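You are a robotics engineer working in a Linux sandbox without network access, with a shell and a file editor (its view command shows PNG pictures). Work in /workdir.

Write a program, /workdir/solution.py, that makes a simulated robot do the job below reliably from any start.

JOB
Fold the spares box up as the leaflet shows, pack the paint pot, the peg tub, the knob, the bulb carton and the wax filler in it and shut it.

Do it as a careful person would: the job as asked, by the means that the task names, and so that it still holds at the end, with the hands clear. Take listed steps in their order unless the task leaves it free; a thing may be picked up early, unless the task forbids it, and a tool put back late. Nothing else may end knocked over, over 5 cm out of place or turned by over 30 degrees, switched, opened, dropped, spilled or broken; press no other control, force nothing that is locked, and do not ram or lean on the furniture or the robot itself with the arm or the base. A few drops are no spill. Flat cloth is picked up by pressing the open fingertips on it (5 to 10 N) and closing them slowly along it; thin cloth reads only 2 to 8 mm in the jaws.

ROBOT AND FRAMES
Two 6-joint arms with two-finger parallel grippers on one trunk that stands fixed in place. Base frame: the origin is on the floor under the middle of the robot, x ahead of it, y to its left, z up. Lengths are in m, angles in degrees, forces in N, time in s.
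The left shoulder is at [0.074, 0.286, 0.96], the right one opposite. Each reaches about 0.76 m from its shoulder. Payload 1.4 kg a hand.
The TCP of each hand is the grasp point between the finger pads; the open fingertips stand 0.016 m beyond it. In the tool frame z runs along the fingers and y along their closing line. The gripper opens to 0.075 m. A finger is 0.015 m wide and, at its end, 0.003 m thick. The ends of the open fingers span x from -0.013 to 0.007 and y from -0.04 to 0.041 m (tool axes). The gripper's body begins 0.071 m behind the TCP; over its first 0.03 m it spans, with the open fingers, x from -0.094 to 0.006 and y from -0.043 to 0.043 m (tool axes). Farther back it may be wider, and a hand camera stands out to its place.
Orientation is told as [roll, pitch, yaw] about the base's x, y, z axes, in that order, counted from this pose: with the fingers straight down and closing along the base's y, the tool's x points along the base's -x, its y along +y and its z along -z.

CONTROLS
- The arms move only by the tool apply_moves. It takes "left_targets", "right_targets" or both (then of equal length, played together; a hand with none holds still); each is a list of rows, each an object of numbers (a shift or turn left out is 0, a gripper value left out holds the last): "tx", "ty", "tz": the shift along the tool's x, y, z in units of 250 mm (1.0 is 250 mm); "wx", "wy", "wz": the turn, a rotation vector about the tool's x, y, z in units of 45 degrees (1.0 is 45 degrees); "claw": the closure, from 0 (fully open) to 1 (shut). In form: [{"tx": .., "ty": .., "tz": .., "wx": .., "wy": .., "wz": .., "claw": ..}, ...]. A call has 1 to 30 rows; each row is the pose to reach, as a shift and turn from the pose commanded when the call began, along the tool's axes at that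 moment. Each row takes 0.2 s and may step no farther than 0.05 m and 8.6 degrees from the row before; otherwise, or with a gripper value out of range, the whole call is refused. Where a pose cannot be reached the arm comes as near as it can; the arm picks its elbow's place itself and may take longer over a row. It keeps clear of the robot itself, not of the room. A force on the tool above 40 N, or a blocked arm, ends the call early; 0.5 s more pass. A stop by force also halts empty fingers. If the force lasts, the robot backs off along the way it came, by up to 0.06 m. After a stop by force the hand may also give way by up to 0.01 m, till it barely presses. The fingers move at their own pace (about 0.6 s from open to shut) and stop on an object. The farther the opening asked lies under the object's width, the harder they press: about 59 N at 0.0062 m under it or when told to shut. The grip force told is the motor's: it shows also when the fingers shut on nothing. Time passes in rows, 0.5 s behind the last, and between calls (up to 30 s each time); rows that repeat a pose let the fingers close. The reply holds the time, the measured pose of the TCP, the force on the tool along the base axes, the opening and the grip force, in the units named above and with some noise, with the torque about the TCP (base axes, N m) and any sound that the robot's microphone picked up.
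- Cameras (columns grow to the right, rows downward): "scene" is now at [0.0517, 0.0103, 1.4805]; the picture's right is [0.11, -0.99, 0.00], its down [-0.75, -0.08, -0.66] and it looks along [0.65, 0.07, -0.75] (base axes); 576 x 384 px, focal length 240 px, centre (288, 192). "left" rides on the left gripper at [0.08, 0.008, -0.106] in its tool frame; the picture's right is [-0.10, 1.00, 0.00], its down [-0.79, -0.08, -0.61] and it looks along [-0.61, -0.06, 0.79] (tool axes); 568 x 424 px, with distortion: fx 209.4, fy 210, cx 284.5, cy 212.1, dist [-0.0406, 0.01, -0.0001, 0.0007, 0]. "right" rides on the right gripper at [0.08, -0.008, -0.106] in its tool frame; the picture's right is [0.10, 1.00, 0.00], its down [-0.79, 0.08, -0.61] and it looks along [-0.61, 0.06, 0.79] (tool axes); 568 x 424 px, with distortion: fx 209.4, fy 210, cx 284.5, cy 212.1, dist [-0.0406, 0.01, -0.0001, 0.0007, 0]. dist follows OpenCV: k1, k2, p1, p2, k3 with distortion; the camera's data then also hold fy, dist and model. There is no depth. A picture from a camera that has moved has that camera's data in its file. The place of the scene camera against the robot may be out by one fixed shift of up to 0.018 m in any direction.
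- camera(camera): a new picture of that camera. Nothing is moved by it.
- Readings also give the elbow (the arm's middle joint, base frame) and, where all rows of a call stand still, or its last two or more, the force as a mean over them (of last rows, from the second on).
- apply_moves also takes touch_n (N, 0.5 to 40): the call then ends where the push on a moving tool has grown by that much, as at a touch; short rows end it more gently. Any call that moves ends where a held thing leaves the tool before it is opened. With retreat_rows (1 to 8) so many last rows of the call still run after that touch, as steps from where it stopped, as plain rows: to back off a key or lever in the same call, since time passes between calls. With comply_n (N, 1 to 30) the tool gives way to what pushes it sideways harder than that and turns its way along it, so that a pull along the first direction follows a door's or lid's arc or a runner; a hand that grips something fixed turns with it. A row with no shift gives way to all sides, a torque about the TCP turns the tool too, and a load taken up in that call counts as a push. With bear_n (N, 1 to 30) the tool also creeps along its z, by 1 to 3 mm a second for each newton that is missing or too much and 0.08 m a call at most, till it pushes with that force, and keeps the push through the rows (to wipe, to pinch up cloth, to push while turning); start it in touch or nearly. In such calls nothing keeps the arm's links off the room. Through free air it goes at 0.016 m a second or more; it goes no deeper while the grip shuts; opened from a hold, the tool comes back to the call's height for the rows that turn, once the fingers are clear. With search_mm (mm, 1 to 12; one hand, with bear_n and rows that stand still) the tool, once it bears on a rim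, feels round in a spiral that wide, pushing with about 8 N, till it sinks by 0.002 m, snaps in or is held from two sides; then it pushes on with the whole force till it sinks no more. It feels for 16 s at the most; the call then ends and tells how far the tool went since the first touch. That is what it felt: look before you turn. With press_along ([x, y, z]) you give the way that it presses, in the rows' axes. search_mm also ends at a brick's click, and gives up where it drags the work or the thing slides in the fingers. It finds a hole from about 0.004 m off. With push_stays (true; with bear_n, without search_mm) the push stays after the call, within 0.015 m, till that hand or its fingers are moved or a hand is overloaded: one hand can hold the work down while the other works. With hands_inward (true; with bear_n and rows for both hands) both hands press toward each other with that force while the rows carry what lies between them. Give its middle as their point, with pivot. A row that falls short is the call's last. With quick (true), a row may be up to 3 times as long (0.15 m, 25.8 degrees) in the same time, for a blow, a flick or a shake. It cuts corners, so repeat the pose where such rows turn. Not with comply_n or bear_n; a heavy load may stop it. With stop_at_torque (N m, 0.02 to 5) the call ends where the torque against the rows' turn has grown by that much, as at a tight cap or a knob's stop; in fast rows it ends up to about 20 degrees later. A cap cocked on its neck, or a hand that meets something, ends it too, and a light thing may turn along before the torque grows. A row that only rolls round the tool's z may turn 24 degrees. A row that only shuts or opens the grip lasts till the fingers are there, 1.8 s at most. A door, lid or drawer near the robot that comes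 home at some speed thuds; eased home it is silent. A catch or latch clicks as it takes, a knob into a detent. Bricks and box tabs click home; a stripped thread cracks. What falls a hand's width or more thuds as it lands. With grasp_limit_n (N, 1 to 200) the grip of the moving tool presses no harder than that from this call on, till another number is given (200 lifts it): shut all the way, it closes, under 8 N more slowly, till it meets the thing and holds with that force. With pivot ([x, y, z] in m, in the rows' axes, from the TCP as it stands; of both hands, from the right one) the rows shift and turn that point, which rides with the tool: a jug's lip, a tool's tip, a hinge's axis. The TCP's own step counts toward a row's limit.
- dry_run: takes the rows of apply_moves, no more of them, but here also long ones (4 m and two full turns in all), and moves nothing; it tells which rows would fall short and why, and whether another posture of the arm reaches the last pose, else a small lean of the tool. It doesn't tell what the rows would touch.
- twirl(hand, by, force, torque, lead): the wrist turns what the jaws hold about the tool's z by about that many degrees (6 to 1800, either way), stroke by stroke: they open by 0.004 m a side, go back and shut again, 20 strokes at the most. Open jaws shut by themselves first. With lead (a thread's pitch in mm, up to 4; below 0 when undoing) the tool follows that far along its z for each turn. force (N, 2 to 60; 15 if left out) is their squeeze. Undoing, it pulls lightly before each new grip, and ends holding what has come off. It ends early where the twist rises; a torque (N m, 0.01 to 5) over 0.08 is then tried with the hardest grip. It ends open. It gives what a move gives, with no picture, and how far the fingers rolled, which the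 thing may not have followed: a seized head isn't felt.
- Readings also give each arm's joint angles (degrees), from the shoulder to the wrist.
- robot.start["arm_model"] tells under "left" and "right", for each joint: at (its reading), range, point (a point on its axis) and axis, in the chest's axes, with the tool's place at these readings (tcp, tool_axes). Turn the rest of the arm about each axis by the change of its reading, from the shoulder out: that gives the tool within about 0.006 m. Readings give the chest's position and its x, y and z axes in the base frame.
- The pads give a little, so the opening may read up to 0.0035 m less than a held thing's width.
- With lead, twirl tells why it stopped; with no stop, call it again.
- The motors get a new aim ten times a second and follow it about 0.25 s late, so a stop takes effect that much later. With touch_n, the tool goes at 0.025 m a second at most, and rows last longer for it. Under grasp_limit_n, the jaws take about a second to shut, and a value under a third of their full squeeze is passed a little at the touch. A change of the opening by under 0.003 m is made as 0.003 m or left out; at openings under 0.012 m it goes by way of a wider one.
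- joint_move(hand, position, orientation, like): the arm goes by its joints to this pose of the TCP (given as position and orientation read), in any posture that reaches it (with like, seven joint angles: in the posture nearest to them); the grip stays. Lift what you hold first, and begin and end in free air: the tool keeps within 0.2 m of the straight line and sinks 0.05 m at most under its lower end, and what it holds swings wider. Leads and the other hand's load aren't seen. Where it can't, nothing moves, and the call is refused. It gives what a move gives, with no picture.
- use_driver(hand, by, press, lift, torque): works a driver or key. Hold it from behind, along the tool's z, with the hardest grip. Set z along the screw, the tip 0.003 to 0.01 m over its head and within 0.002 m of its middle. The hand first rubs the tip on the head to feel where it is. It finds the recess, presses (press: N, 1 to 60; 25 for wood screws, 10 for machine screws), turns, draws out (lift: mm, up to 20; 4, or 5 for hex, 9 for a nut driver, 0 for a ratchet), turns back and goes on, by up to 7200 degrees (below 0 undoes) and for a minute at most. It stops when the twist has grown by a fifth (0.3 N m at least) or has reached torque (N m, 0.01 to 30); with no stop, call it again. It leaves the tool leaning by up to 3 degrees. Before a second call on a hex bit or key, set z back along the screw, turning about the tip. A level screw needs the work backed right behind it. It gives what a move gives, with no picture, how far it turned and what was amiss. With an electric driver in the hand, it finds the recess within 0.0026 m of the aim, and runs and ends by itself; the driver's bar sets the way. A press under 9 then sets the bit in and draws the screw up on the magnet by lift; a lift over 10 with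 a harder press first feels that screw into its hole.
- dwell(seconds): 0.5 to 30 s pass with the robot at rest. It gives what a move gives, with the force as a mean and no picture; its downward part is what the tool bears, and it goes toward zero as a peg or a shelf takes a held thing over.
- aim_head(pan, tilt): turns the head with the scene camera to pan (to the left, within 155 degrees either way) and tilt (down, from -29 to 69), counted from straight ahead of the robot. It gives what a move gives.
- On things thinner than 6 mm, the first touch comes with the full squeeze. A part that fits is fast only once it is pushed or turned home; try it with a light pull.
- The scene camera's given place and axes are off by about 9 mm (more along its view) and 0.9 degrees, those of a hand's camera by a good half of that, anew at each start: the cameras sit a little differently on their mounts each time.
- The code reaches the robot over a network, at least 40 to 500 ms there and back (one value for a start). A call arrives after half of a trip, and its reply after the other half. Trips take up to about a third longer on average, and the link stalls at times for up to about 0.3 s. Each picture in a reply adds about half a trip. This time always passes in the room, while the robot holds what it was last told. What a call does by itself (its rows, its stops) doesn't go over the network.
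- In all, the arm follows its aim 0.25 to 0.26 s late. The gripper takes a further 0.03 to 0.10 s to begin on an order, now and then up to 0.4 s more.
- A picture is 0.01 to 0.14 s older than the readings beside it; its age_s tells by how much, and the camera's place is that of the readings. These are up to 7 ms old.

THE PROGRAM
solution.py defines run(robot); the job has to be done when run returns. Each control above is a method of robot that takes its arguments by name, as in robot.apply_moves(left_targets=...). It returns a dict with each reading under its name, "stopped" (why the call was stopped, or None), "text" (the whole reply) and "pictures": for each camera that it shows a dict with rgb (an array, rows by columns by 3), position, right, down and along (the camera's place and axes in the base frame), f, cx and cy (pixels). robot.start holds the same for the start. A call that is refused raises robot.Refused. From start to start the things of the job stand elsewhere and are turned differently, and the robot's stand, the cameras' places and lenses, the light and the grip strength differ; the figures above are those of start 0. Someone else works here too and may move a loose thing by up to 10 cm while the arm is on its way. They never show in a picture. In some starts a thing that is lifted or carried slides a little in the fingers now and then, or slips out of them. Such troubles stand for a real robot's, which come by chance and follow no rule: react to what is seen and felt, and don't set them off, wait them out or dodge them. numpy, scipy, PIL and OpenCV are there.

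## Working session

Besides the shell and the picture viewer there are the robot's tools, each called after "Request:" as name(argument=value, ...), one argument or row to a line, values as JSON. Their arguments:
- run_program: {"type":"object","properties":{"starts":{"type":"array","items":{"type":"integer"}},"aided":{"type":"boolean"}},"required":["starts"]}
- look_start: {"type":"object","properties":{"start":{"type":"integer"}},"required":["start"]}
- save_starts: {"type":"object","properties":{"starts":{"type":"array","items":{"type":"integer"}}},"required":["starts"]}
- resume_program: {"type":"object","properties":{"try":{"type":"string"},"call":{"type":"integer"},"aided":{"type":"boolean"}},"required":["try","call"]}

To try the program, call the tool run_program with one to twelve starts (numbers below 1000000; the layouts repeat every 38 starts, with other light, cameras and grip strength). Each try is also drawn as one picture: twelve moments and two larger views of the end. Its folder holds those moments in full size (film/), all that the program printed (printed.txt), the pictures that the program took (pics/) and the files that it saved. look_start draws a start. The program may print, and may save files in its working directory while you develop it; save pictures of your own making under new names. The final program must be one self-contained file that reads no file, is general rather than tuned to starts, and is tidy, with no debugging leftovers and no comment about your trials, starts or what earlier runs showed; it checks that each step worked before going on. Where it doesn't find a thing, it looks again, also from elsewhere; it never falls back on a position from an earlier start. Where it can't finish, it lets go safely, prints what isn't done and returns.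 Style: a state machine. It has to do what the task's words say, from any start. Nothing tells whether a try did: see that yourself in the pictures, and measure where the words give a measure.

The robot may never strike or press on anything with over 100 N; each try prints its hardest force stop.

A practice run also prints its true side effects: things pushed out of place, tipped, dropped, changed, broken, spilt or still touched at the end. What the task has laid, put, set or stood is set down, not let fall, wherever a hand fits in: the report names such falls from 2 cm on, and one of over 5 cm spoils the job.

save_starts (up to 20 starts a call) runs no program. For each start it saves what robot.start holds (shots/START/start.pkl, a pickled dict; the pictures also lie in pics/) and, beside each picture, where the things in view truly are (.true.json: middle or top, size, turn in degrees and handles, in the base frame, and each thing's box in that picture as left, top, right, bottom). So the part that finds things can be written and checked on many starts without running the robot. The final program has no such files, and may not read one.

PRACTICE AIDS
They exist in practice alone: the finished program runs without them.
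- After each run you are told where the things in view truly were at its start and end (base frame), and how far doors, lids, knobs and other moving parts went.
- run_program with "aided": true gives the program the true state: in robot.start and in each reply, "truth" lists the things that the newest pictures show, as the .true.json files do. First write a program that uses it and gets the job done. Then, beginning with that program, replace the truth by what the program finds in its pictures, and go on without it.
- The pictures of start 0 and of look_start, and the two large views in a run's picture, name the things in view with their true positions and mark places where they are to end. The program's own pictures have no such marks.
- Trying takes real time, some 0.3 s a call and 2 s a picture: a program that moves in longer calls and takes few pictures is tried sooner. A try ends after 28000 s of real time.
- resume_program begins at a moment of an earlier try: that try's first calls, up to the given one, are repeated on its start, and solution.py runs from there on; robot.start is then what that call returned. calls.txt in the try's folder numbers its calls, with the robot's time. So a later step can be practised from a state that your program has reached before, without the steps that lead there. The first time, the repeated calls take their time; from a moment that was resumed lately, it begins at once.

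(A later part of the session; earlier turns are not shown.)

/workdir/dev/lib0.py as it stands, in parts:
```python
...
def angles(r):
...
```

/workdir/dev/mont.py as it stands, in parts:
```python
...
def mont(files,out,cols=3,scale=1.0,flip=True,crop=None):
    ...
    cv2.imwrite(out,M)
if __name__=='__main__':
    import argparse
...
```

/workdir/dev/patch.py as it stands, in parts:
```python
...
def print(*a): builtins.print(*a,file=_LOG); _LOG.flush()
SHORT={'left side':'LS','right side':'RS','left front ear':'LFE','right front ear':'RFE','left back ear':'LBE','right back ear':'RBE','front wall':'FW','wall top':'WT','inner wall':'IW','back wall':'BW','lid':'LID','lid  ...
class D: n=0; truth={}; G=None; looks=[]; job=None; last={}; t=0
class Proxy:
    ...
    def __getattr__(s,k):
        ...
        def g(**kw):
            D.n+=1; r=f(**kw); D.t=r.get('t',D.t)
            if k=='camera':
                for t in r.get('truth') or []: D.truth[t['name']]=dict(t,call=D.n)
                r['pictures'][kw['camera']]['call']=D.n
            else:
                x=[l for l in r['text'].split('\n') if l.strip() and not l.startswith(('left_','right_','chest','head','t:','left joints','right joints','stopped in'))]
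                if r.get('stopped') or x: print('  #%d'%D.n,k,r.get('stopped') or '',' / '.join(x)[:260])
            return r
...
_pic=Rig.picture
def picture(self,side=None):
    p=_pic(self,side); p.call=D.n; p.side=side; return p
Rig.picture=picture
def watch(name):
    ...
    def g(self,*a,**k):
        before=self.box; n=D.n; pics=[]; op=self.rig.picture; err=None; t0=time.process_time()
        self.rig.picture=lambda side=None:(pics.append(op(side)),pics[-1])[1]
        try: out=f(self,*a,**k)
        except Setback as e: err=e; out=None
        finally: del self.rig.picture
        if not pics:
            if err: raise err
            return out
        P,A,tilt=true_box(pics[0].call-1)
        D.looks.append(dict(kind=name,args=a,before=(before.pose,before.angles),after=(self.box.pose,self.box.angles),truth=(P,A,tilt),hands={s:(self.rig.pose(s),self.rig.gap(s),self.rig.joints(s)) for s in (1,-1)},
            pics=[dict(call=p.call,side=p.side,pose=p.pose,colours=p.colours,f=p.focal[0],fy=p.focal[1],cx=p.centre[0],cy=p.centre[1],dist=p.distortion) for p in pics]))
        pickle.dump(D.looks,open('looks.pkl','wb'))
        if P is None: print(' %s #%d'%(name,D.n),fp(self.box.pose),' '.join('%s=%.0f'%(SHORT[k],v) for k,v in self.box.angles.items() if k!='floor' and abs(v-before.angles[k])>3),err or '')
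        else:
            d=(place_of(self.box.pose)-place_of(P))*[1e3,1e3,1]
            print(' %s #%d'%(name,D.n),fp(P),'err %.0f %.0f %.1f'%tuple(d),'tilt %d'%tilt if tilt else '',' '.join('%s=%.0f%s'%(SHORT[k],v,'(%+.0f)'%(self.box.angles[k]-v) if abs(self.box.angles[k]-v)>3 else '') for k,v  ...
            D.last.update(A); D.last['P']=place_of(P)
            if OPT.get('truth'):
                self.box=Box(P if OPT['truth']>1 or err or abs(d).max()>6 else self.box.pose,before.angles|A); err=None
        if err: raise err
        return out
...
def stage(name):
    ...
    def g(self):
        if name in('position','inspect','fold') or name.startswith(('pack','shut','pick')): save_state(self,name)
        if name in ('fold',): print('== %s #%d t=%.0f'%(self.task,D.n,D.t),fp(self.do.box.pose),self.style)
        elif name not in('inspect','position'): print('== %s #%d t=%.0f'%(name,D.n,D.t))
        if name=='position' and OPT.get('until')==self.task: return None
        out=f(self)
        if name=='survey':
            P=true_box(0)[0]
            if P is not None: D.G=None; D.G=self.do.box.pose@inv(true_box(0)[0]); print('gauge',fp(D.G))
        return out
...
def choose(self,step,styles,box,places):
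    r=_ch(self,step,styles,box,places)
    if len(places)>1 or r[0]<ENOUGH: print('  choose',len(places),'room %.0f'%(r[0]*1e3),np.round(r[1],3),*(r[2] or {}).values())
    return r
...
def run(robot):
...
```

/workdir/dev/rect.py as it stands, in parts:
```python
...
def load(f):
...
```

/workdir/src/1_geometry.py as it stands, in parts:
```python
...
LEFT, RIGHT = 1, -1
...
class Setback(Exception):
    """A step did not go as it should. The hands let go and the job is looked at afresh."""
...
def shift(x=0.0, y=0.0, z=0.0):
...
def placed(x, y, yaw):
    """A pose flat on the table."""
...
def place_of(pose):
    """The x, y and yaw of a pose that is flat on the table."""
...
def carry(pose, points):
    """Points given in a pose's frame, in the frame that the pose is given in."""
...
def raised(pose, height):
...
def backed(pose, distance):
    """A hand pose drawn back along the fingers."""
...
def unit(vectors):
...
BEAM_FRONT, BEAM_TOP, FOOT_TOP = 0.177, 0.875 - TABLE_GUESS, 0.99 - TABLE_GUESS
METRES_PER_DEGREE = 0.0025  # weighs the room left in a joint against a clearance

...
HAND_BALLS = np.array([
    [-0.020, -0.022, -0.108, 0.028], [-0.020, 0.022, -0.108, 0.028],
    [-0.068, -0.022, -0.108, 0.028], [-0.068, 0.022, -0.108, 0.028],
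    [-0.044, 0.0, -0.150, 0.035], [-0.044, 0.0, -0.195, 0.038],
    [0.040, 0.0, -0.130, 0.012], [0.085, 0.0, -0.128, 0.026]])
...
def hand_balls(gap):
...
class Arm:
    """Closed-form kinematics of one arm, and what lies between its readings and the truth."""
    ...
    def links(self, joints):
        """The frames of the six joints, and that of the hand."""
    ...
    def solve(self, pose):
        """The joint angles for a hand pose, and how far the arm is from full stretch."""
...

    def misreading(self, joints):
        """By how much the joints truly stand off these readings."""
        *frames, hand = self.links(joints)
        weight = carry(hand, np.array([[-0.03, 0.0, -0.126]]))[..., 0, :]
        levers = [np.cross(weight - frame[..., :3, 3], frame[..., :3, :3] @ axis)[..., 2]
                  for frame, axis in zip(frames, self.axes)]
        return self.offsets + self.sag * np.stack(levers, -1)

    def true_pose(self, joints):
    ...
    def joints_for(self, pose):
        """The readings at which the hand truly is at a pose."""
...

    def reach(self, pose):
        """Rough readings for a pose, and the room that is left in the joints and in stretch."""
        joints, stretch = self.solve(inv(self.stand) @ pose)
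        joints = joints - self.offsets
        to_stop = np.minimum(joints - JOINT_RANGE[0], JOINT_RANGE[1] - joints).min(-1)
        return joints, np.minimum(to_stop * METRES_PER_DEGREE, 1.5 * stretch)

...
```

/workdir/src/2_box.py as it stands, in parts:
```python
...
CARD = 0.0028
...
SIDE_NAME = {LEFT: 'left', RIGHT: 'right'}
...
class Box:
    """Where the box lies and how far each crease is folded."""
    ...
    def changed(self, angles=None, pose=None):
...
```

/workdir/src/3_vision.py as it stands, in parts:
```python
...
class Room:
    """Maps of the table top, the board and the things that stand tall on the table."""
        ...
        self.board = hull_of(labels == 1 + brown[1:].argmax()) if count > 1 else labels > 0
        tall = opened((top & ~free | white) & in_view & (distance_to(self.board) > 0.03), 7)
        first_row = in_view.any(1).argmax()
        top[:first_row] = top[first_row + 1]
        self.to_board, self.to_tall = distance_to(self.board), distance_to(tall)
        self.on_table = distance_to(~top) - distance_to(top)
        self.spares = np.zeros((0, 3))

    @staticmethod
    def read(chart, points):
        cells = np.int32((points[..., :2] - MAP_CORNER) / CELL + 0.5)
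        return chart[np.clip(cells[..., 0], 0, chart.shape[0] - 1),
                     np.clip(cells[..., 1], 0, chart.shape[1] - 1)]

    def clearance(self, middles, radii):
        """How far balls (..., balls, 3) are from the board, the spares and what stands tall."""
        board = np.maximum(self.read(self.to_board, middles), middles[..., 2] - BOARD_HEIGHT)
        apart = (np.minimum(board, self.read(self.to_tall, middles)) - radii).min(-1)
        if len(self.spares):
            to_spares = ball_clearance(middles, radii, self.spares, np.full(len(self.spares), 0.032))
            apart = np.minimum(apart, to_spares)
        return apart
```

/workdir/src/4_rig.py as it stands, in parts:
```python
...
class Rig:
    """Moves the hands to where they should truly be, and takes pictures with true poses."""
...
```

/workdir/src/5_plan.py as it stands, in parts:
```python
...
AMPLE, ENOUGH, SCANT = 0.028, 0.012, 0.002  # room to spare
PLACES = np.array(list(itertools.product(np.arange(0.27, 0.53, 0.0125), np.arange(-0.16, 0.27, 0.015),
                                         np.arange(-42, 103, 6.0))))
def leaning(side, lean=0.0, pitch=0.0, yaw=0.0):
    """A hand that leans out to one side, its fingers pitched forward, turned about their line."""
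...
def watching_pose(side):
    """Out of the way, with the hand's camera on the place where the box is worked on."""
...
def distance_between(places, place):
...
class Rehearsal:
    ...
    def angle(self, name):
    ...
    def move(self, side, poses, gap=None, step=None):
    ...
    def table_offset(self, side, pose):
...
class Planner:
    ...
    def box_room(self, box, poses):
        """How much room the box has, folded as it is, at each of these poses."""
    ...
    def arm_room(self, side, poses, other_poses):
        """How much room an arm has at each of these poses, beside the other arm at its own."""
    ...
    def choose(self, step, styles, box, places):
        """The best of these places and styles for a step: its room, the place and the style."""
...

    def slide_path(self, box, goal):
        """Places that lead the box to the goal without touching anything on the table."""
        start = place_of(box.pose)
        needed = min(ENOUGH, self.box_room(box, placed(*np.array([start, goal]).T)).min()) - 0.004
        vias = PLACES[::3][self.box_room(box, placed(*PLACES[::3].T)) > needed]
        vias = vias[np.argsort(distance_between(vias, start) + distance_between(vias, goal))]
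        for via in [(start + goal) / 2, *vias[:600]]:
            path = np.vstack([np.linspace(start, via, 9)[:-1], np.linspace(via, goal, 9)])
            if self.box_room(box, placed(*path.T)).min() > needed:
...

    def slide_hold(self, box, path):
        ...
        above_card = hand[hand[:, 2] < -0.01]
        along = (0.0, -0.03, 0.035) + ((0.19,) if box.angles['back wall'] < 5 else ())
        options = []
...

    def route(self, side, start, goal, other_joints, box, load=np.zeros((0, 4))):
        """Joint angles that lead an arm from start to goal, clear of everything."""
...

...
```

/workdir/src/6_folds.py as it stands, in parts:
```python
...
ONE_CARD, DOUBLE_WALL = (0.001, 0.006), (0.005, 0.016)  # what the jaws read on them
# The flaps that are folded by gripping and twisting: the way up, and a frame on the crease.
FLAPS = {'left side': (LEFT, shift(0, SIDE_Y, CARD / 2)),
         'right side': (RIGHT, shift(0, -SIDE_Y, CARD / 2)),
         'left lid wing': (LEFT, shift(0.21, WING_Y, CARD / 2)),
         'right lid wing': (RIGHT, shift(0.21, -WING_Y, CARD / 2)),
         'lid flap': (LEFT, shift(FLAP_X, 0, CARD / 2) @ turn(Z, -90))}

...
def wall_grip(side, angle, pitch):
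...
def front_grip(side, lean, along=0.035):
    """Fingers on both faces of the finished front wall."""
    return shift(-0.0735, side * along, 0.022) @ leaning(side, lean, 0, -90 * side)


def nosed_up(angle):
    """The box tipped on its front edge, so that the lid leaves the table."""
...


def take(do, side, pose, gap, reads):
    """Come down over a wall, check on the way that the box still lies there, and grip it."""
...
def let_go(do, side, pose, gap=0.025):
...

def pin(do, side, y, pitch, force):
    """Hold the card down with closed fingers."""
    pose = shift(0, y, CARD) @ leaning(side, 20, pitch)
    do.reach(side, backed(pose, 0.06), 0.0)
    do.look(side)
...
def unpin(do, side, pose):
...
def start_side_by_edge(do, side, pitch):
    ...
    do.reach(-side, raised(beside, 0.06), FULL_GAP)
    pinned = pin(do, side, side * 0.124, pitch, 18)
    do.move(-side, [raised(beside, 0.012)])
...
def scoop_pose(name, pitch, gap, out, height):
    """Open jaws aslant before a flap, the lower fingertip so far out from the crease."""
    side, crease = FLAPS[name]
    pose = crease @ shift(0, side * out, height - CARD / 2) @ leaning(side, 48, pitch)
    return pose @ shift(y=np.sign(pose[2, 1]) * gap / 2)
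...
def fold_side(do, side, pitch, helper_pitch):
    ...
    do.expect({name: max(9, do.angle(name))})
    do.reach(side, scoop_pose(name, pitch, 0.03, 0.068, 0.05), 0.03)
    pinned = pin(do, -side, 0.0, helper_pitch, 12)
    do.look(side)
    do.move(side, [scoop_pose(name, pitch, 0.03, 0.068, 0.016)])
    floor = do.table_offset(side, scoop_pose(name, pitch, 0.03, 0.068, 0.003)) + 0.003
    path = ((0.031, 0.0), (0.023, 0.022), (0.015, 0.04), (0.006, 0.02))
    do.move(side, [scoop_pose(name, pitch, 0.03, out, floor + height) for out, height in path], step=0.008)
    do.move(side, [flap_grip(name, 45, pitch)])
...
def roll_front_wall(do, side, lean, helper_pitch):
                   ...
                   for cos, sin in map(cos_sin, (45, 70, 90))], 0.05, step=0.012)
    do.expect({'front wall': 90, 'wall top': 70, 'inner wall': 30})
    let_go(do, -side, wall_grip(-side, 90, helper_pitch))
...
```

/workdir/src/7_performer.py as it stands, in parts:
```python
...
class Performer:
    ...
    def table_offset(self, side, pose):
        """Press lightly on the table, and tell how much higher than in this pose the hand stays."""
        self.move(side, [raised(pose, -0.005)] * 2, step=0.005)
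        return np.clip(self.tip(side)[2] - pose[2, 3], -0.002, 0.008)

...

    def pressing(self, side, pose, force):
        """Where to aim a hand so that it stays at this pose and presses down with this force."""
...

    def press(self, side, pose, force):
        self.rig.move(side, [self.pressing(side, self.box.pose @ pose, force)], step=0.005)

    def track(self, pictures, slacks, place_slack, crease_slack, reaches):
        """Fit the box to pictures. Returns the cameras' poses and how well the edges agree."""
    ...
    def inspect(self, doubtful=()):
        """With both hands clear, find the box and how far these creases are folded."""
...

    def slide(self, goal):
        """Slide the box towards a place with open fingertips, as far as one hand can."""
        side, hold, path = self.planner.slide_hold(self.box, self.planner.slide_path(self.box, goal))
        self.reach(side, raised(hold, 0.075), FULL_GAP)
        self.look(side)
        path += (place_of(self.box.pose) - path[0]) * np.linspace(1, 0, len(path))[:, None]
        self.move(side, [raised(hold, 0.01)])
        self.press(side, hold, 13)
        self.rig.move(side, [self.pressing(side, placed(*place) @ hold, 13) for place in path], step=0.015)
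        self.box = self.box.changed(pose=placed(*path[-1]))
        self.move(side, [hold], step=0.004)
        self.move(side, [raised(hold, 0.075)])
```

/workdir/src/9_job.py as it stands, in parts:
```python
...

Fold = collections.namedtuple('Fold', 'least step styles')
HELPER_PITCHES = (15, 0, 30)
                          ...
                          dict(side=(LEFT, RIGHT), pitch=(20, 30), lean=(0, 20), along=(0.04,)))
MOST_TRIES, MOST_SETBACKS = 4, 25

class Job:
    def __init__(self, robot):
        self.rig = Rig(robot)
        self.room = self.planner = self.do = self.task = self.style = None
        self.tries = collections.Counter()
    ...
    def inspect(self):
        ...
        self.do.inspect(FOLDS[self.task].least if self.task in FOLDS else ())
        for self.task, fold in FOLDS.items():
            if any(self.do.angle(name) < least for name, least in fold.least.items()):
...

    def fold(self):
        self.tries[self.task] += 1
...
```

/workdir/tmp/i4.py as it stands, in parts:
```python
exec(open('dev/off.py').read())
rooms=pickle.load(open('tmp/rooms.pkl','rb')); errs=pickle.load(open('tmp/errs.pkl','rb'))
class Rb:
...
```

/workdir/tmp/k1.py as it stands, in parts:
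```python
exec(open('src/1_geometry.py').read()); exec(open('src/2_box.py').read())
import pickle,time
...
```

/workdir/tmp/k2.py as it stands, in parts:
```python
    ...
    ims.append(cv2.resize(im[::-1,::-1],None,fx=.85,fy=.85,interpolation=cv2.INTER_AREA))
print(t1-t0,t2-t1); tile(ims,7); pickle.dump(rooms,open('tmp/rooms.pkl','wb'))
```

View /workdir/tmp/a.png

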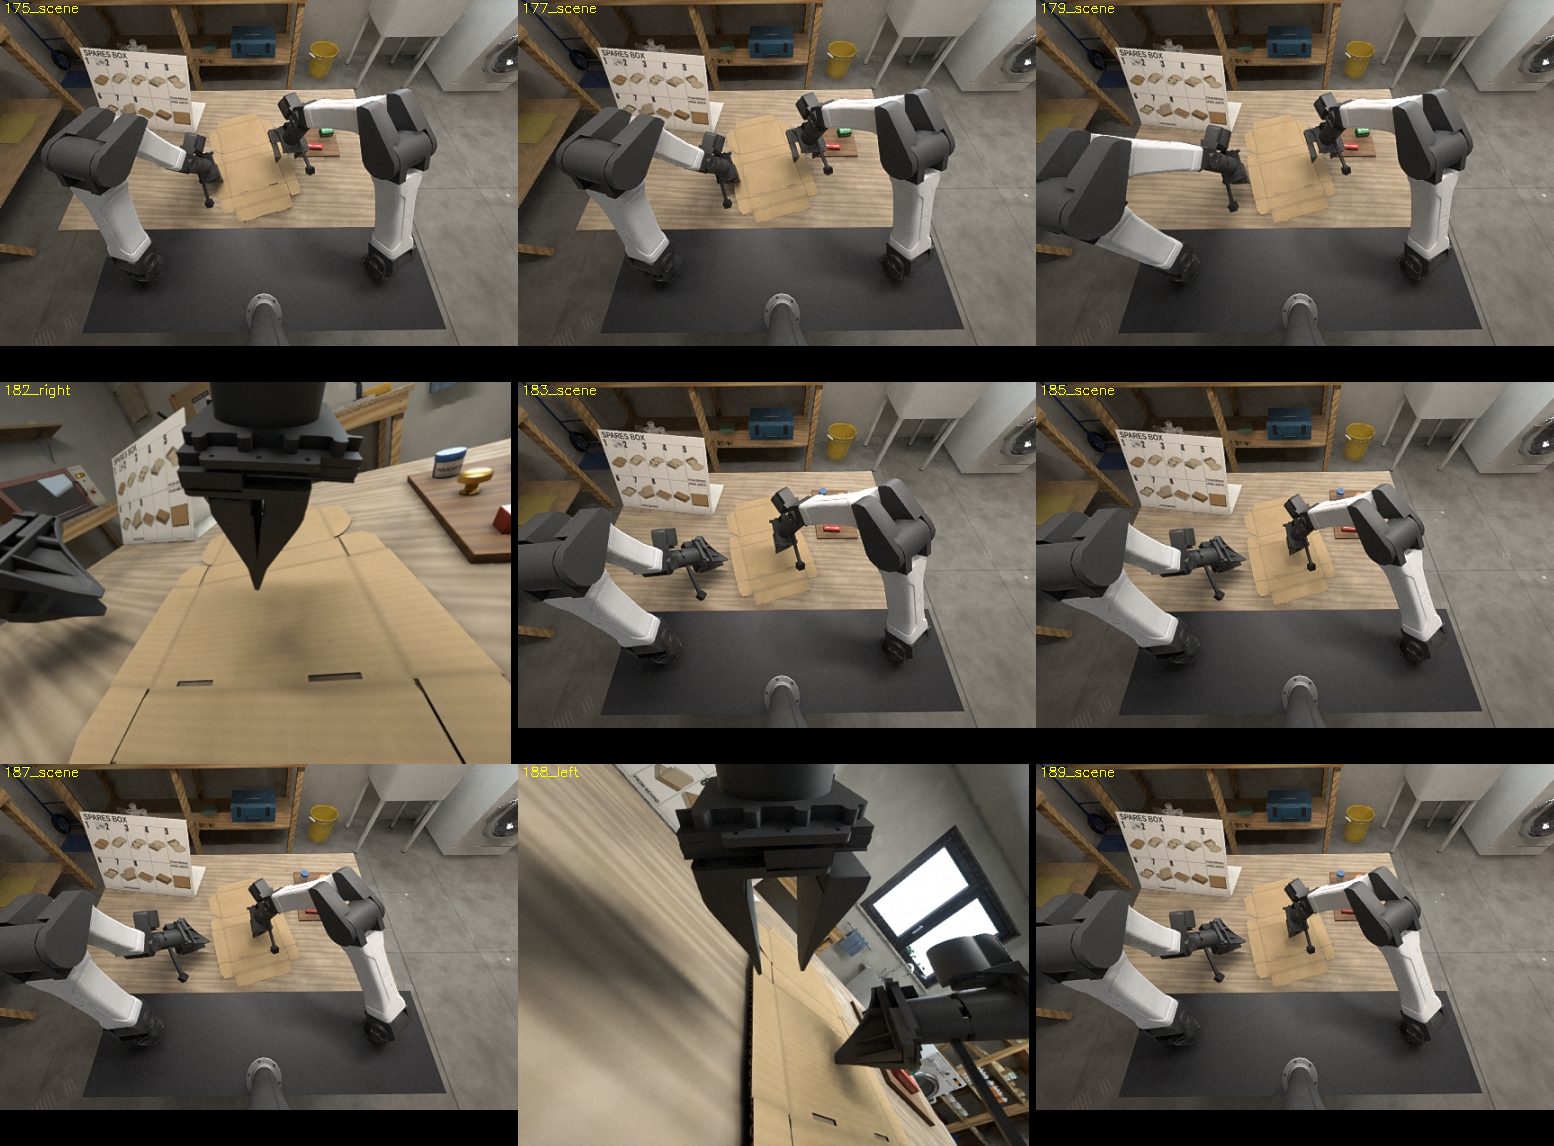

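```bash
cd /workdir; cat > tmp/m2.py <<'E'
exec(open('dev/off.py').read())
d,=glob.glob('runs/'+sys.argv[1]+'*'); lo,hi=map(int,sys.argv[2:4])
for n,s,C,Rd,F,Mo in pickle.load(open(d+'/moves.pkl','rb')):
    if lo<=n<=hi:
        arm=Arm(s); q=arm.solve(Rd)[0]; print(n,s,q.round(0),(q-arm.solve(C)[0]).round(1),F,Mo)
E
python3 tmp/m2.py 060_start14 173 180;  python3 tmp/m2.py 059_start1/ 97 104; python3 tmp/m2.py 059_start14 128 134; ls runs/060_start14/pics | tail -8; python3 dev/mont.py runs/060_start14/pics/19[3-9]_scene.png -c 2 -s 3.5 -k 130,100,350,260,1
```

```text
175 1 [ -5.  26. 153. -36.  51.  33.] [-0.1 -0.2  0.6 -0.5  0.2  0.3] [0.0, 0.3, 2.3] [0.05, 0.07, 0.0]
177 1 [ -5.  31. 153. -41.  50.  34.] [-0.3 -0.9  0.7 -0.3 -0.8  0.9] [-3.1, 5.7, 9.5] [0.11, 0.19, 0.0]
189_scene.json
189_scene.png
191_scene.json
191_scene.png
193_scene.json
193_scene.png
195_scene.json
195_scene.pngTraceback (most recent call last):
  File "/workdir/tmp/m2.py", line 2, in <module>
    d,=glob.glob('runs/'+sys.argv[1]+'*'); lo,hi=map(int,sys.argv[2:4])
    ^^
ValueError: too many values to unpack (expected 1)
Traceback (most recent call last):
  File "/workdir/tmp/m2.py", line 3, in <module>
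    for n,s,C,Rd,F,Mo in pickle.load(open(d+'/moves.pkl','rb')):
                                     ~~~~^^^^^^^^^^^^^^^^^^^^^
FileNotFoundError: [Errno 2] No such file or directory: 'runs/059_start14/moves.pkl'
```

View /workdir/tmp/a.png

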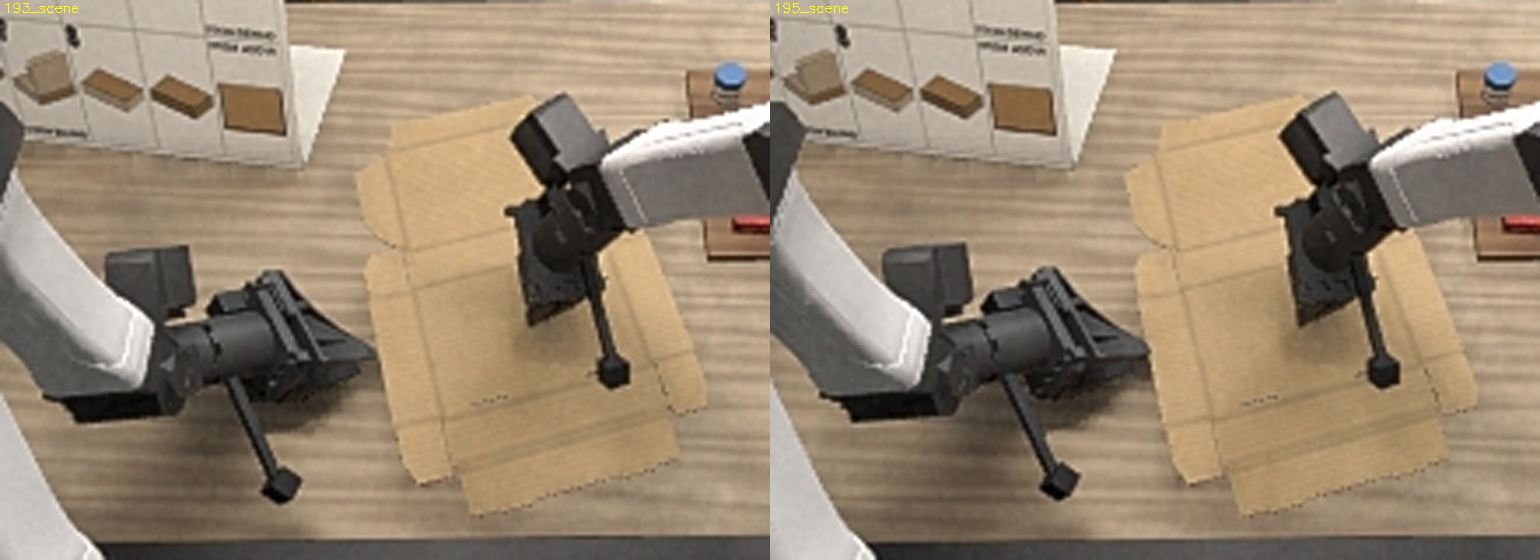

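```bash
cd /workdir; python3 - <<'E'
s=open('src/1_geometry.py').read()
s=s.replace('''METRES_PER_DEGREE =''','''JOINT_STIFFNESS = np.radians([80, 80, 80, 10, 10, 10])  # N m for each degree
METRES_PER_DEGREE =''')
s=s.replace('''    def misreading(self, joints):
        """By how much the joints truly stand off these readings."""
        *frames, hand = self.links(joints)
        weight = carry(hand, np.array([[-0.03, 0.0, -0.126]]))[..., 0, :]
        levers = [np.cross(weight - frame[..., :3, 3], frame[..., :3, :3] @ axis)[..., 2]
                  for frame, axis in zip(frames, self.axes)]
        return self.offsets + self.sag * np.stack(levers, -1)
''','''    def torques(self, joints, force, point=(0.0, 0.0, 0.0)):
        """The torques about the joints of a force at a point of the hand."""
        *frames, hand = self.links(joints)
        point = carry(hand, np.array([point]))[..., 0, :]
        return np.stack([np.cross(frame[..., :3, :3] @ axis, point - frame[..., :3, 3]) @ force
                         for frame, axis in zip(frames, self.axes)], -1)

    def misreading(self, joints):
        """By how much the joints truly stand off these readings."""
        return self.offsets + self.sag * self.torques(joints, -Z, (-0.03, 0.0, -0.126))
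''')
s=s.replace('''    def reach(self, pose):''','''    def pushing(self, pose, force):
        """Where to aim the soft arm so that the fingertips stay at a pose and push with a force."""
        joints = self.joints_for(pose)
        return self.true_pose(joints + self.torques(joints, force) / JOINT_STIFFNESS)

    def reach(self, pose):''')
open('src/1_geometry.py','w').write(s)
E
cat > tmp/t2.py <<'E'
exec(open('dev/off.py').read())
for side,place in ((1,(.41,.026,16)),(1,(.38,.205,7)),(-1,(.41,.026,16)),(-1,(.33,.17,24))):
  arm=Arm(side); B=placed(*place)
  for lean in (48,56,62):
    P=B@shift(0,side*.17,0)@leaning(side,lean,20); P=P@shift(y=-np.sign(P[2,1])*-.015); q=arm.joints_for(P); pt=(0,-np.sign(P[2,1])*.015,0)
    J=np.array([arm.torques(q,e,pt) for e in np.eye(3)]); C=J@np.diag(1/np.degrees(JOINT_STIFFNESS))@J.T
    out=[]
    for slope in (0,.15,.3):
        F=-inv(C)@(B[:3,:3]@[0,-side,slope])*.01; out.append('Fz %.1f ratio %.2f'%(F[2],norm(F[:2])/F[2]))
    print(side,lean,q.round(0),out)
E
python3 tmp/t2.py
```

```text
1 48 [ -2.  32. 152. -43.  54.  37.] ['Fz 9.2 ratio 1.23', 'Fz 7.4 ratio 1.32', 'Fz 5.6 ratio 1.47']
1 56 [ -6.  39. 153. -54.  45.  39.] ['Fz 7.9 ratio 1.58', 'Fz 6.6 ratio 1.70', 'Fz 5.3 ratio 1.89']
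1 62 [ -8.  45. 153. -63.  39.  42.] ['Fz 6.7 ratio 1.98', 'Fz 5.7 ratio 2.16', 'Fz 4.6 ratio 2.41']
1 48 [-37.  41. 118.  26.  40. -23.] ['Fz 2.8 ratio 1.61', 'Fz 1.9 ratio 2.07', 'Fz 1.0 ratio 3.30']
1 56 [-40.  47. 112.  35.  33. -30.] ['Fz 2.5 ratio 1.91', 'Fz 1.9 ratio 2.38', 'Fz 1.2 ratio 3.41']
1 62 [-41.  53. 106.  44.  29. -36.] ['Fz 2.3 ratio 2.25', 'Fz 1.7 ratio 2.79', 'Fz 1.1 ratio 3.91']
-1 48 [  5.  49. 101.  12.  41.   6.] ['Fz 1.9 ratio 1.98', 'Fz 1.3 ratio 2.62', 'Fz 0.7 ratio 4.38']
-1 56 [ 2. 53. 99. 12. 33.  6.] ['Fz 1.8 ratio 2.37', 'Fz 1.3 ratio 3.06', 'Fz 0.8 ratio 4.69']
-1 62 [ 1. 56. 97. 12. 27.  6.] ['Fz 1.6 ratio 2.82', 'Fz 1.2 ratio 3.65', 'Fz 0.7 ratio 5.54']
-1 48 [ 27.  48. 105.  -5.  47.  25.] ['Fz 2.5 ratio 1.79', 'Fz 1.8 ratio 2.16', 'Fz 1.2 ratio 2.93']
-1 56 [ 25.  52. 106. -12.  39.  28.] ['Fz 2.3 ratio 2.19', 'Fz 1.7 ratio 2.63', 'Fz 1.2 ratio 3.47']
-1 62 [ 23.  54. 106. -18.  33.  32.] ['Fz 2.0 ratio 2.67', 'Fz 1.5 ratio 3.26', 'Fz 1.0 ratio 4.39']
```

```bash
cd /workdir; python3 - <<'E'
s=open('src/7_performer.py').read()
a=s.index('    def pressing(self'); b=s.index('    def track(self')
s=s[:a]+'''    def press(self, side, pose, force):
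        self.rig.move(side, [self.rig.arms[side].pushing(self.box.pose @ pose, -force * Z)], step=0.005)

'''+s[b:]
s=s.replace('''        self.move(side, [raised(pose, -0.005)] * 2, step=0.005)
''','''        self.press(side, raised(pose, -0.003), 2)
''')
a=s.index('    def slide(self')
s=s[:a]+'''    def slide(self, goal):
        """Slide the box towards a place, as far as one hand can: by a wall, if one stands."""
        side, hold, reads, path = self.planner.slide_hold(self.box, self.planner.slide_path(self.box, goal))
        if reads:
            take(self, side, hold, 0.04, reads)
        else:
            pin(self, side, hold, 3)
        path += (place_of(self.box.pose) - path[0]) * np.linspace(1, 0, len(path))[:, None]
        drag = unit(path[-1] - path[0]) * [1.5, 1.5, 0] - 3 * Z
        aim = self.rig.arms[side].pushing(placed(*path.T) @ hold, drag * (not reads))
        self.rig.move(side, aim, step=0.015)
        self.box = self.box.changed(pose=placed(*path[-1]))
        if reads:
            let_go(self, side, hold)
        else:
            unpin(self, side, hold)


'''
s=s.replace("drag = unit(path[-1] - path[0]) * [1.5, 1.5, 0] - 3 * Z","drag = 1.5 * unit((path[-1] - path[0]) * [1, 1, 0]) - 3 * Z")
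open('src/7_performer.py','w').write(s)

s=open('src/5_plan.py').read()
a=s.index('    def slide_path(self'); b=s.index('    def route(self')
s=s[:a]+'''    @staticmethod
    def places_for(box):
        """The places that the box can be slid to: it takes a standing wall to turn it."""
        if wall_holds(box):
            return PLACES
        return PLACES[PLACES[:, 2] == 0] + [0, 0, place_of(box.pose)[2]]

    def slide_path(self, box, goal):
        """Places that lead the box to the goal without touching anything on the table."""
        start, vias = place_of(box.pose), self.places_for(box)
        needed = min(ENOUGH, self.box_room(box, placed(*np.array([start, goal]).T)).min()) - 0.004
        vias = vias[self.box_room(box, placed(*vias.T)) > needed]
        vias = vias[np.argsort(distance_between(vias, start) + distance_between(vias, goal))]
        for via in [(start + goal) / 2, *vias[::1 + len(vias) // 1500]]:
            path = np.vstack([np.linspace(start, via, 9)[:-1], np.linspace(via, goal, 9)])
            if self.box_room(box, placed(*path.T)).min() > needed:
                return path
        raise Setback('there is no free way to slide the box')

    def slide_hold(self, box, path):
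        """The hand and its hold that lead the box farthest along a path, and that part of the path."""
        holds = wall_holds(box) or [(shift(x, y, CARD) @ leaning(LEFT, 0, pitch), None) for x, y, pitch in
                                    itertools.product((0.02, 0.07), (0.0, -0.05, 0.05), (10, 25))]
        local, hand, options = box.changed(pose=np.eye(4)), hand_balls(0.04)[-len(HAND_BALLS):], []
        for side, (rank, (hold, reads)) in itertools.product((LEFT, RIGHT), enumerate(holds)):
            if local.clearance(carry(hold, hand[:, :3]), hand[:, 3]) > 0.012:
                poses = placed(*path.T) @ hold
                room = self.arm_room(side, np.stack([poses, backed(poses, 0.06)]), watching_pose(-side))
                room = np.minimum.accumulate(room.min(0))
                count = int((room > SCANT).sum())
                options.append((count, min(room[count - 1], AMPLE) - 1e-4 * rank, side, hold, reads))
        count, _, side, hold, reads = max(options, key=lambda option: option[:2])
        if count < 3:
            raise Setback('no hand can slide the box')
        return side, hold, reads, path[:count]

'''+s[b:]
open('src/5_plan.py','w').write(s)

s=open('src/6_folds.py').read()
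s=s.replace('''def nosed_up(angle):''','''def wall_holds(box):
    """Grips on the walls that stand, each with what the jaws should read."""
    holds = [(wall_grip(side, box.angles[f'{name} side'], pitch), ONE_CARD) for pitch in (15, 0, 30, -20)
             for side, name in SIDE_NAME.items() if box.angles[f'{name} side'] > 60]
    if box.angles['inner wall'] > 75:
        holds += [(front_grip(side, lean, 0.0), DOUBLE_WALL) for lean in (0, 20, -20) for side in SIDE_NAME]
    return holds


def nosed_up(angle):''')
s=s.replace('''def pin(do, side, y, pitch, force):
    """Hold the card down with closed fingers."""
    pose = shift(0, y, CARD) @ leaning(side, 20, pitch)
''','''def pin_pose(side, y, pitch):
    return shift(0, y, CARD) @ leaning(side, 20, pitch)


def pin(do, side, pose, force):
    """Hold the card down with closed fingers."""
''')
s=s.replace("pin(do, side, side * 0.124, pitch, ","pin(do, side, pin_pose(side, side * 0.124, pitch), ").replace("pin(do, -side, 0.0, helper_pitch, 12)","pin(do, -side, pin_pose(-side, 0.0, helper_pitch), 12)")
s=s.replace("height - CARD / 2) @ leaning(side, 48, pitch)","height - CARD / 2) @ leaning(side, 57, pitch)")
s=s.replace('''    do.reach(side, scoop_pose(name, pitch, 0.03, 0.068, 0.05), 0.03)''','''    do.reach(side, scoop_pose(name, pitch, 0.03, 0.062, 0.05), 0.03)''')
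s=s.replace('''    do.move(side, [scoop_pose(name, pitch, 0.03, 0.068, 0.016)])
    floor = do.table_offset(side, scoop_pose(name, pitch, 0.03, 0.068, 0.003)) + 0.003
    path = ((0.031, 0.0), (0.023, 0.022), (0.015, 0.04), (0.006, 0.02))
''','''    do.move(side, [scoop_pose(name, pitch, 0.03, 0.06, 0.014)])
    floor = do.table_offset(side, scoop_pose(name, pitch, 0.03, 0.06, 0.003)) + 0.003
    path = ((0.058, 0.001), (0.042, 0.002), (0.031, 0.005), (0.023, 0.022), (0.015, 0.04), (0.006, 0.02))
''')
open('src/6_folds.py','w').write(s)

s=open('src/9_job.py').read()
a=s.index('Fold = collections'); b=s.index('MOST_TRIES')
s=s[:a]+'''# The leaflet's steps in their order; the folds within one step are free. For each fold: the angles
# that show it done, its moves, and the styles in which these can be made, the best first.
Fold = collections.namedtuple('Fold', 'least step styles')
LEAFLET = [
    {f'{name} side': Fold({f'{name} side': 62}, partial(fold_side, side=side),
                          dict(pitch=(20, 30, 10, 0), helper_pitch=(15, 0, 30)))
     for side, name in SIDE_NAME.items()},
    {f'{name} {end} ear': Fold({f'{name} {end} ear': 60}, partial(fold_ear, side=side, end=end),
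                               dict(askew=(45,), pitch=(0, 10, -10, 20, -20), helper_pitch=(20,)))
     for side, name in SIDE_NAME.items() for end in ('front', 'back')},
    {'front wall': Fold({'front wall': 25}, raise_front_wall,
                        dict(side=(LEFT, RIGHT), slide=(0.09, 0.05, 0.12), pitch=(-15,)))},
    {'inner wall': Fold({'front wall': 80, 'wall top': 60, 'inner wall': 75}, roll_front_wall,
                        dict(side=(RIGHT, LEFT), lean=(0, 10), helper_pitch=(0, -15, 15)))},
    {name: Fold({name: 75}, partial(fold_lid_flap, name=name),
                dict(pitch=(30, 38, 20), lean=(0, 20), along=(0.035,)))
     for name in ('lid flap', 'left lid wing', 'right lid wing')},
    {'back wall': Fold({'back wall': 25}, raise_back_wall,
                       dict(side=(LEFT, RIGHT), pitch=(20, 30), lean=(0, 20), along=(0.04,)))}]
FOLDS = {name: fold for step in LEAFLET for name, fold in step.items()}
'''+s[b:]
a=s.index('        for self.task, fold in FOLDS.items():'); b=s.index('    def fold(self')
s=s[:a]+'''        for step in LEAFLET:
            self.to_fold = [name for name, fold in step.items()
                            if any(self.do.angle(crease) < least for crease, least in fold.least.items())]
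            if self.to_fold:
                return self.position
        return None

    def best_fold(self, places):
        """Of the folds that are due, the first with ample room, or else the one with the most."""
        plans = []
        for name in self.to_fold:
            plans.append((*self.planner.choose(FOLDS[name].step, FOLDS[name].styles, self.do.box, places), name))
            if plans[-1][0] > AMPLE - 0.008:
                break
        return max(plans, key=lambda plan: plan[0])

    def position(self):
        """Slide the box to where both arms can do one of the folds that are due."""
        room, _, self.style, self.task = self.best_fold(place_of(self.do.box.pose)[None])
        if room < ENOUGH:
            best, place, _, task = self.best_fold(self.planner.places_for(self.do.box))
            if best > room + 0.005 and self.tries[task, 'slide'] < 5:
                self.tries[task, 'slide'] += 1
                self.do.slide(place)
                self.do.inspect()
                return self.position
        return self.fold

'''+s[b:]
s=s.replace("self.task = self.style = None","self.task = self.style = self.to_fold = None")
open('src/9_job.py','w').write(s)
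s=open('dev/patch.py').read()
s=s.replace("OPT.get('until')==self.task","OPT.get('until') in self.to_fold")
s=s.replace("    if len(places)>1 or r[0]<ENOUGH: print('  choose',len(places),","    if len(places)>1: print('  choose',*getattr(step,'keywords',{}).values(),")
s=s.replace("p=_pic(self,side); p.call=D.n;","p=_pic(self,side); p.call=D.n; p.index=D.pics-1;").replace("dict(call=p.call,","dict(call=p.call,index=p.index,").replace("class D: n=0;","class D: pics=0; n=0;").replace("                r['pictures'][kw['camera']]['call']=D.n","                D.pics+=1; open('piclist.txt','a').write('%d %s\\n'%(D.n,kw['camera']))")
open('dev/patch.py','w').write(s)
E
cat > dev/pic <<'E'
#!/usr/bin/env python3
"""dev/pic RUN calls(a-b,c) [cam] [mont args] -> montage of the pictures of those calls"""
import sys,glob,os,subprocess,shutil
d=sorted(glob.glob('/workdir/runs/'+sys.argv[1]+'*'))[0]; L=[l.split() for l in open(d+'/piclist.txt')]; F=[f for f in sorted(glob.glob(d+'/pics/*.png'),key=lambda f:int(os.path.basename(f).split('_')[0])) if '/000_' not in f][-len(L):]
R=[(int(p.split('-')[0]),int(p.split('-')[-1])) for p in sys.argv[2].split(',')]; a=sys.argv[3:]; cam=a.pop(0) if a and not a[0].startswith('-') else ''
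out=[]; os.makedirs('/tmp/pp',exist_ok=True)
for (n,c),f in zip(L,F):
    if any(x<=int(n)<=y for x,y in R) and cam in c: out.append('/tmp/pp/c%s_%s.png'%(n,c)); shutil.copy(f,out[-1])
subprocess.run(['python3','/workdir/dev/mont.py']+out+a)
E
chmod +x dev/pic
cat > tmp/p1.py <<'E'
exec(open('dev/off.py').read())
rooms=pickle.load(open('tmp/rooms.pkl','rb')); errs=pickle.load(open('tmp/errs.pkl','rb'))
AFTER={'left side':{'left side':79},'right side':{'right side':79},'front wall':{'front wall':40},'inner wall':{'front wall':90,'wall top':80,'inner wall':100,'left side':89,'right side':89},'back wall':{'back wall':42},'lid flap':{'lid flap':104}}
SH={'left side':'LS','right side':'RS','left front ear':'LFE','right front ear':'RFE','left back ear':'LBE','right back ear':'RBE','front wall':'FW','inner wall':'IW','back wall':'BW','lid flap':'TK','left lid wing':'LW','right lid wing':'RW'}
class Rg: camera_seats=Rig(type("R",(),dict(start=pickle.load(open("shots/0/start.pkl","rb"))))).camera_seats
def setup(k):
    rig=Rg(); rig.arms={s:Arm(s) for s in (1,-1)}
    for s in (1,-1): rig.arms[s].__dict__=errs[k][s]
    room=Room.__new__(Room); room.__dict__=rooms[k][0]; return Planner(rig,room),Box(rooms[k][1])
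def plan(k,steps=9,verbose=False):
    pl,box=setup(k); job=Job.__new__(Job); job.planner=pl; job.do=Rg(); out='%d: '%k
    for step in LEAFLET[:steps]:
        job.to_fold=list(step)
        while job.to_fold:
            job.do.box=box; room,place,style,n=job.best_fold(pl.places_for(box)); ok=''
            try:
                for it in range(4):
                    if distance_between(place,place_of(box.pose))<.003: break
                    box=box.changed(pose=placed(*pl.slide_hold(box,pl.slide_path(box,place))[-1][-1]))
            except Setback as e: ok='!'+str(e)[:12]
            if verbose: out+='\n %s %d %s %s %s'%(SH[n],round(room*1e3),np.int32(place*[100,100,1]),list((style or {}).values()),ok)
            elif room<.012 or ok: out+='%s %d%s, '%(SH[n],round(room*1e3),ok)
            box=box.changed(AFTER.get(n,{n:82}),placed(*place)); job.to_fold.remove(n)
    return out
if __name__=='__main__':
    from multiprocessing import Pool
    ks=[int(a) for a in sys.argv[1:] if a.isdigit()] or range(38); st=[int(a[1:]) for a in sys.argv[1:] if a[0]=='s']
    with Pool(2) as p: print('\n'.join(p.starmap(plan,[(k,st[0] if st else 9,'v' in sys.argv) for k in ks],1)))
E
export OMP_NUM_THREADS=1 OPENBLAS_NUM_THREADS=1; time python3 tmp/p1.py s1 | paste -sd' '; dev/build truth=1 snap=1 setbacks=1 "until=front wall"
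```

```text
0:  1: RS 4,  2:  3: RS 0,  4:  5: LS 7,  6:  7:  8: RS 4,  9: RS 4,  10: RS 1,  11: RS 5,  12: LS -1!there is no , RS -1!there is no ,  13:  14:  15: LS -20, RS 25!no hand can ,  16:  17:  18: RS 10,  19: RS 0,  20: LS -14, RS -2,  21:  22: RS 0,  23: RS 4,  24:  25:  26: RS 2, LS 0,  27:  28:  29:  30: RS -3!there is no , LS -1!there is no ,  31:  32:  33: RS -3, LS -2,  34: RS 4,  35:  36: LS -20, RS 16!no hand can ,  37: RS 4, 
real	1m6.227s
user	1m45.799s
sys	0m19.066s
```

Request:
run_program(
  starts=[14],
  aided=true,
)

```text
start 14: the program ran to its end; ended at 465 s after 343 calls; force stops 0; side effects: none; picture: runs/061_start14/film.png
truly, at the start (base frame, m): spares box middle [0.395, 0.037, 0.741], turned -74.0 degrees; paint pot middle [0.708, -0.201, 0.77], turned -90.0 degrees; spares box inside top [0.396, 0.037, 0.743], turned -74.0 degrees; peg tub middle [0.686, -0.285, 0.765], turned -90.0 degrees; knob middle [0.621, -0.201, 0.766], turned -90.0 degrees; bulb carton middle [0.591, -0.283, 0.768], turned -82.0 degrees; wax filler middle [0.518, -0.221, 0.762], turned -95.0 degrees; spares box wall top middle [0.272, 0.002, 0.741], turned to -0.0 degrees (shut 90.0, open 0.0); spares box front wall middle [0.298, 0.009, 0.741], turned to -0.0 degrees (shut 90.0, open 0.0); spares box inner wall middle [0.247, -0.006, 0.741], turned to 0.0 degrees (shut 90.0, open 0.0); spares box left front ear middle [0.26, 0.133, 0.741], turned to -0.0 degrees (shut 90.0, open 0.0); spares box right front ear middle [0.332, -0.116, 0.741], turned to -0.0 degrees (shut 90.0, open 0.0); spares box left side middle [0.358, 0.162, 0.741], turned to 0.0 degrees (shut 90.0, open 0.0); spares box right side middle [0.431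, -0.088, 0.741], turned to 0.0 degrees (shut 90.0, open 0.0); spares box back wall middle [0.491, 0.065, 0.741], turned to -0.0 degrees (shut 90.0, open 0.0); spares box left back ear middle [0.454, 0.189, 0.741], turned to 0.0 degrees (shut 90.0, open 0.0)
truly, at the end (base frame, m): spares box middle [0.392, 0.084, 0.742], turned -90.0 degrees; paint pot middle [0.708, -0.201, 0.77], turned -90.0 degrees; spares box inside top [0.394, 0.084, 0.743], turned -90.0 degrees; peg tub middle [0.686, -0.285, 0.765], turned -90.0 degrees; knob middle [0.621, -0.201, 0.766], turned -90.0 degrees; bulb carton middle [0.591, -0.283, 0.768], turned -82.0 degrees; wax filler middle [0.518, -0.221, 0.762], turned -95.0 degrees; spares box left side middle [0.392, 0.197, 0.764], turned to 74.9 degrees (shut 90.0, open 0.0); spares box left front ear middle [0.314, 0.169, 0.772], turned to 81.5 degrees (shut 90.0, open 0.0); spares box left back ear middle [0.469, 0.172, 0.771], turned to 81.5 degrees (shut 90.0, open 0.0); spares box right side middle [0.392, -0.028, 0.764], turned to 75.2 degrees (shut 90.0, open 0.0); spares box right front ear middle [0.314, 0.0, 0.772], turned to 81.4 degrees (shut 90.0, open 0.0); spares box right back ear middle [0.469, -0.003, 0.771], turned to 81.8 degrees (shut 90.0, open 0.0); spares box front wall middle [0.292, 0.084, 0.742], turned to 0.5 degrees (shut 90.0, open 0.0); spares box wall top middle [0.265, 0.084, 0.742], turned to -0.0 degrees (shut 90.0, open 0.0); spares box inner wall middle [0.239, 0.084, 0.742], turned to -0.0 degrees (shut 90.0, open 0.0)
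truly, parts that move: spares box wall top turns from 90 (shut) to 0 (open) degrees: -0 at the start, -0 to -0 on the way, -0 at the end; spares box front wall turns from 90 (shut) to 0 (open) degrees: -0 at the start, -0 to 1.4 on the way, 0.5 at the end; spares box inner wall turns from 90 (shut) to 0 (open) degrees: 0 at the start, 0 to 0 on the way, -0 at the end; spares box left front ear turns from 90 (shut) to 0 (open) degrees: -0 at the start, -1.1 to 138.4 on the way, 81.5 at the end; spares box right front ear turns from 90 (shut) to 0 (open) degrees: -0 at the start, -1 to 138.4 on the way, 81.4 at the end; spares box left side turns from 90 (shut) to 0 (open) degrees: 0 at the start, 0 to 135.1 on the way, 74.9 at the end; spares box right side turns from 90 (shut) to 0 (open) degrees: 0 at the start, 0 to 135 on the way, 75.2 at the end; spares box back wall turns from 90 (shut) to 0 (open) degrees: -0 at the start, -0.8 to 12.9 on the way, -0 at the end
```

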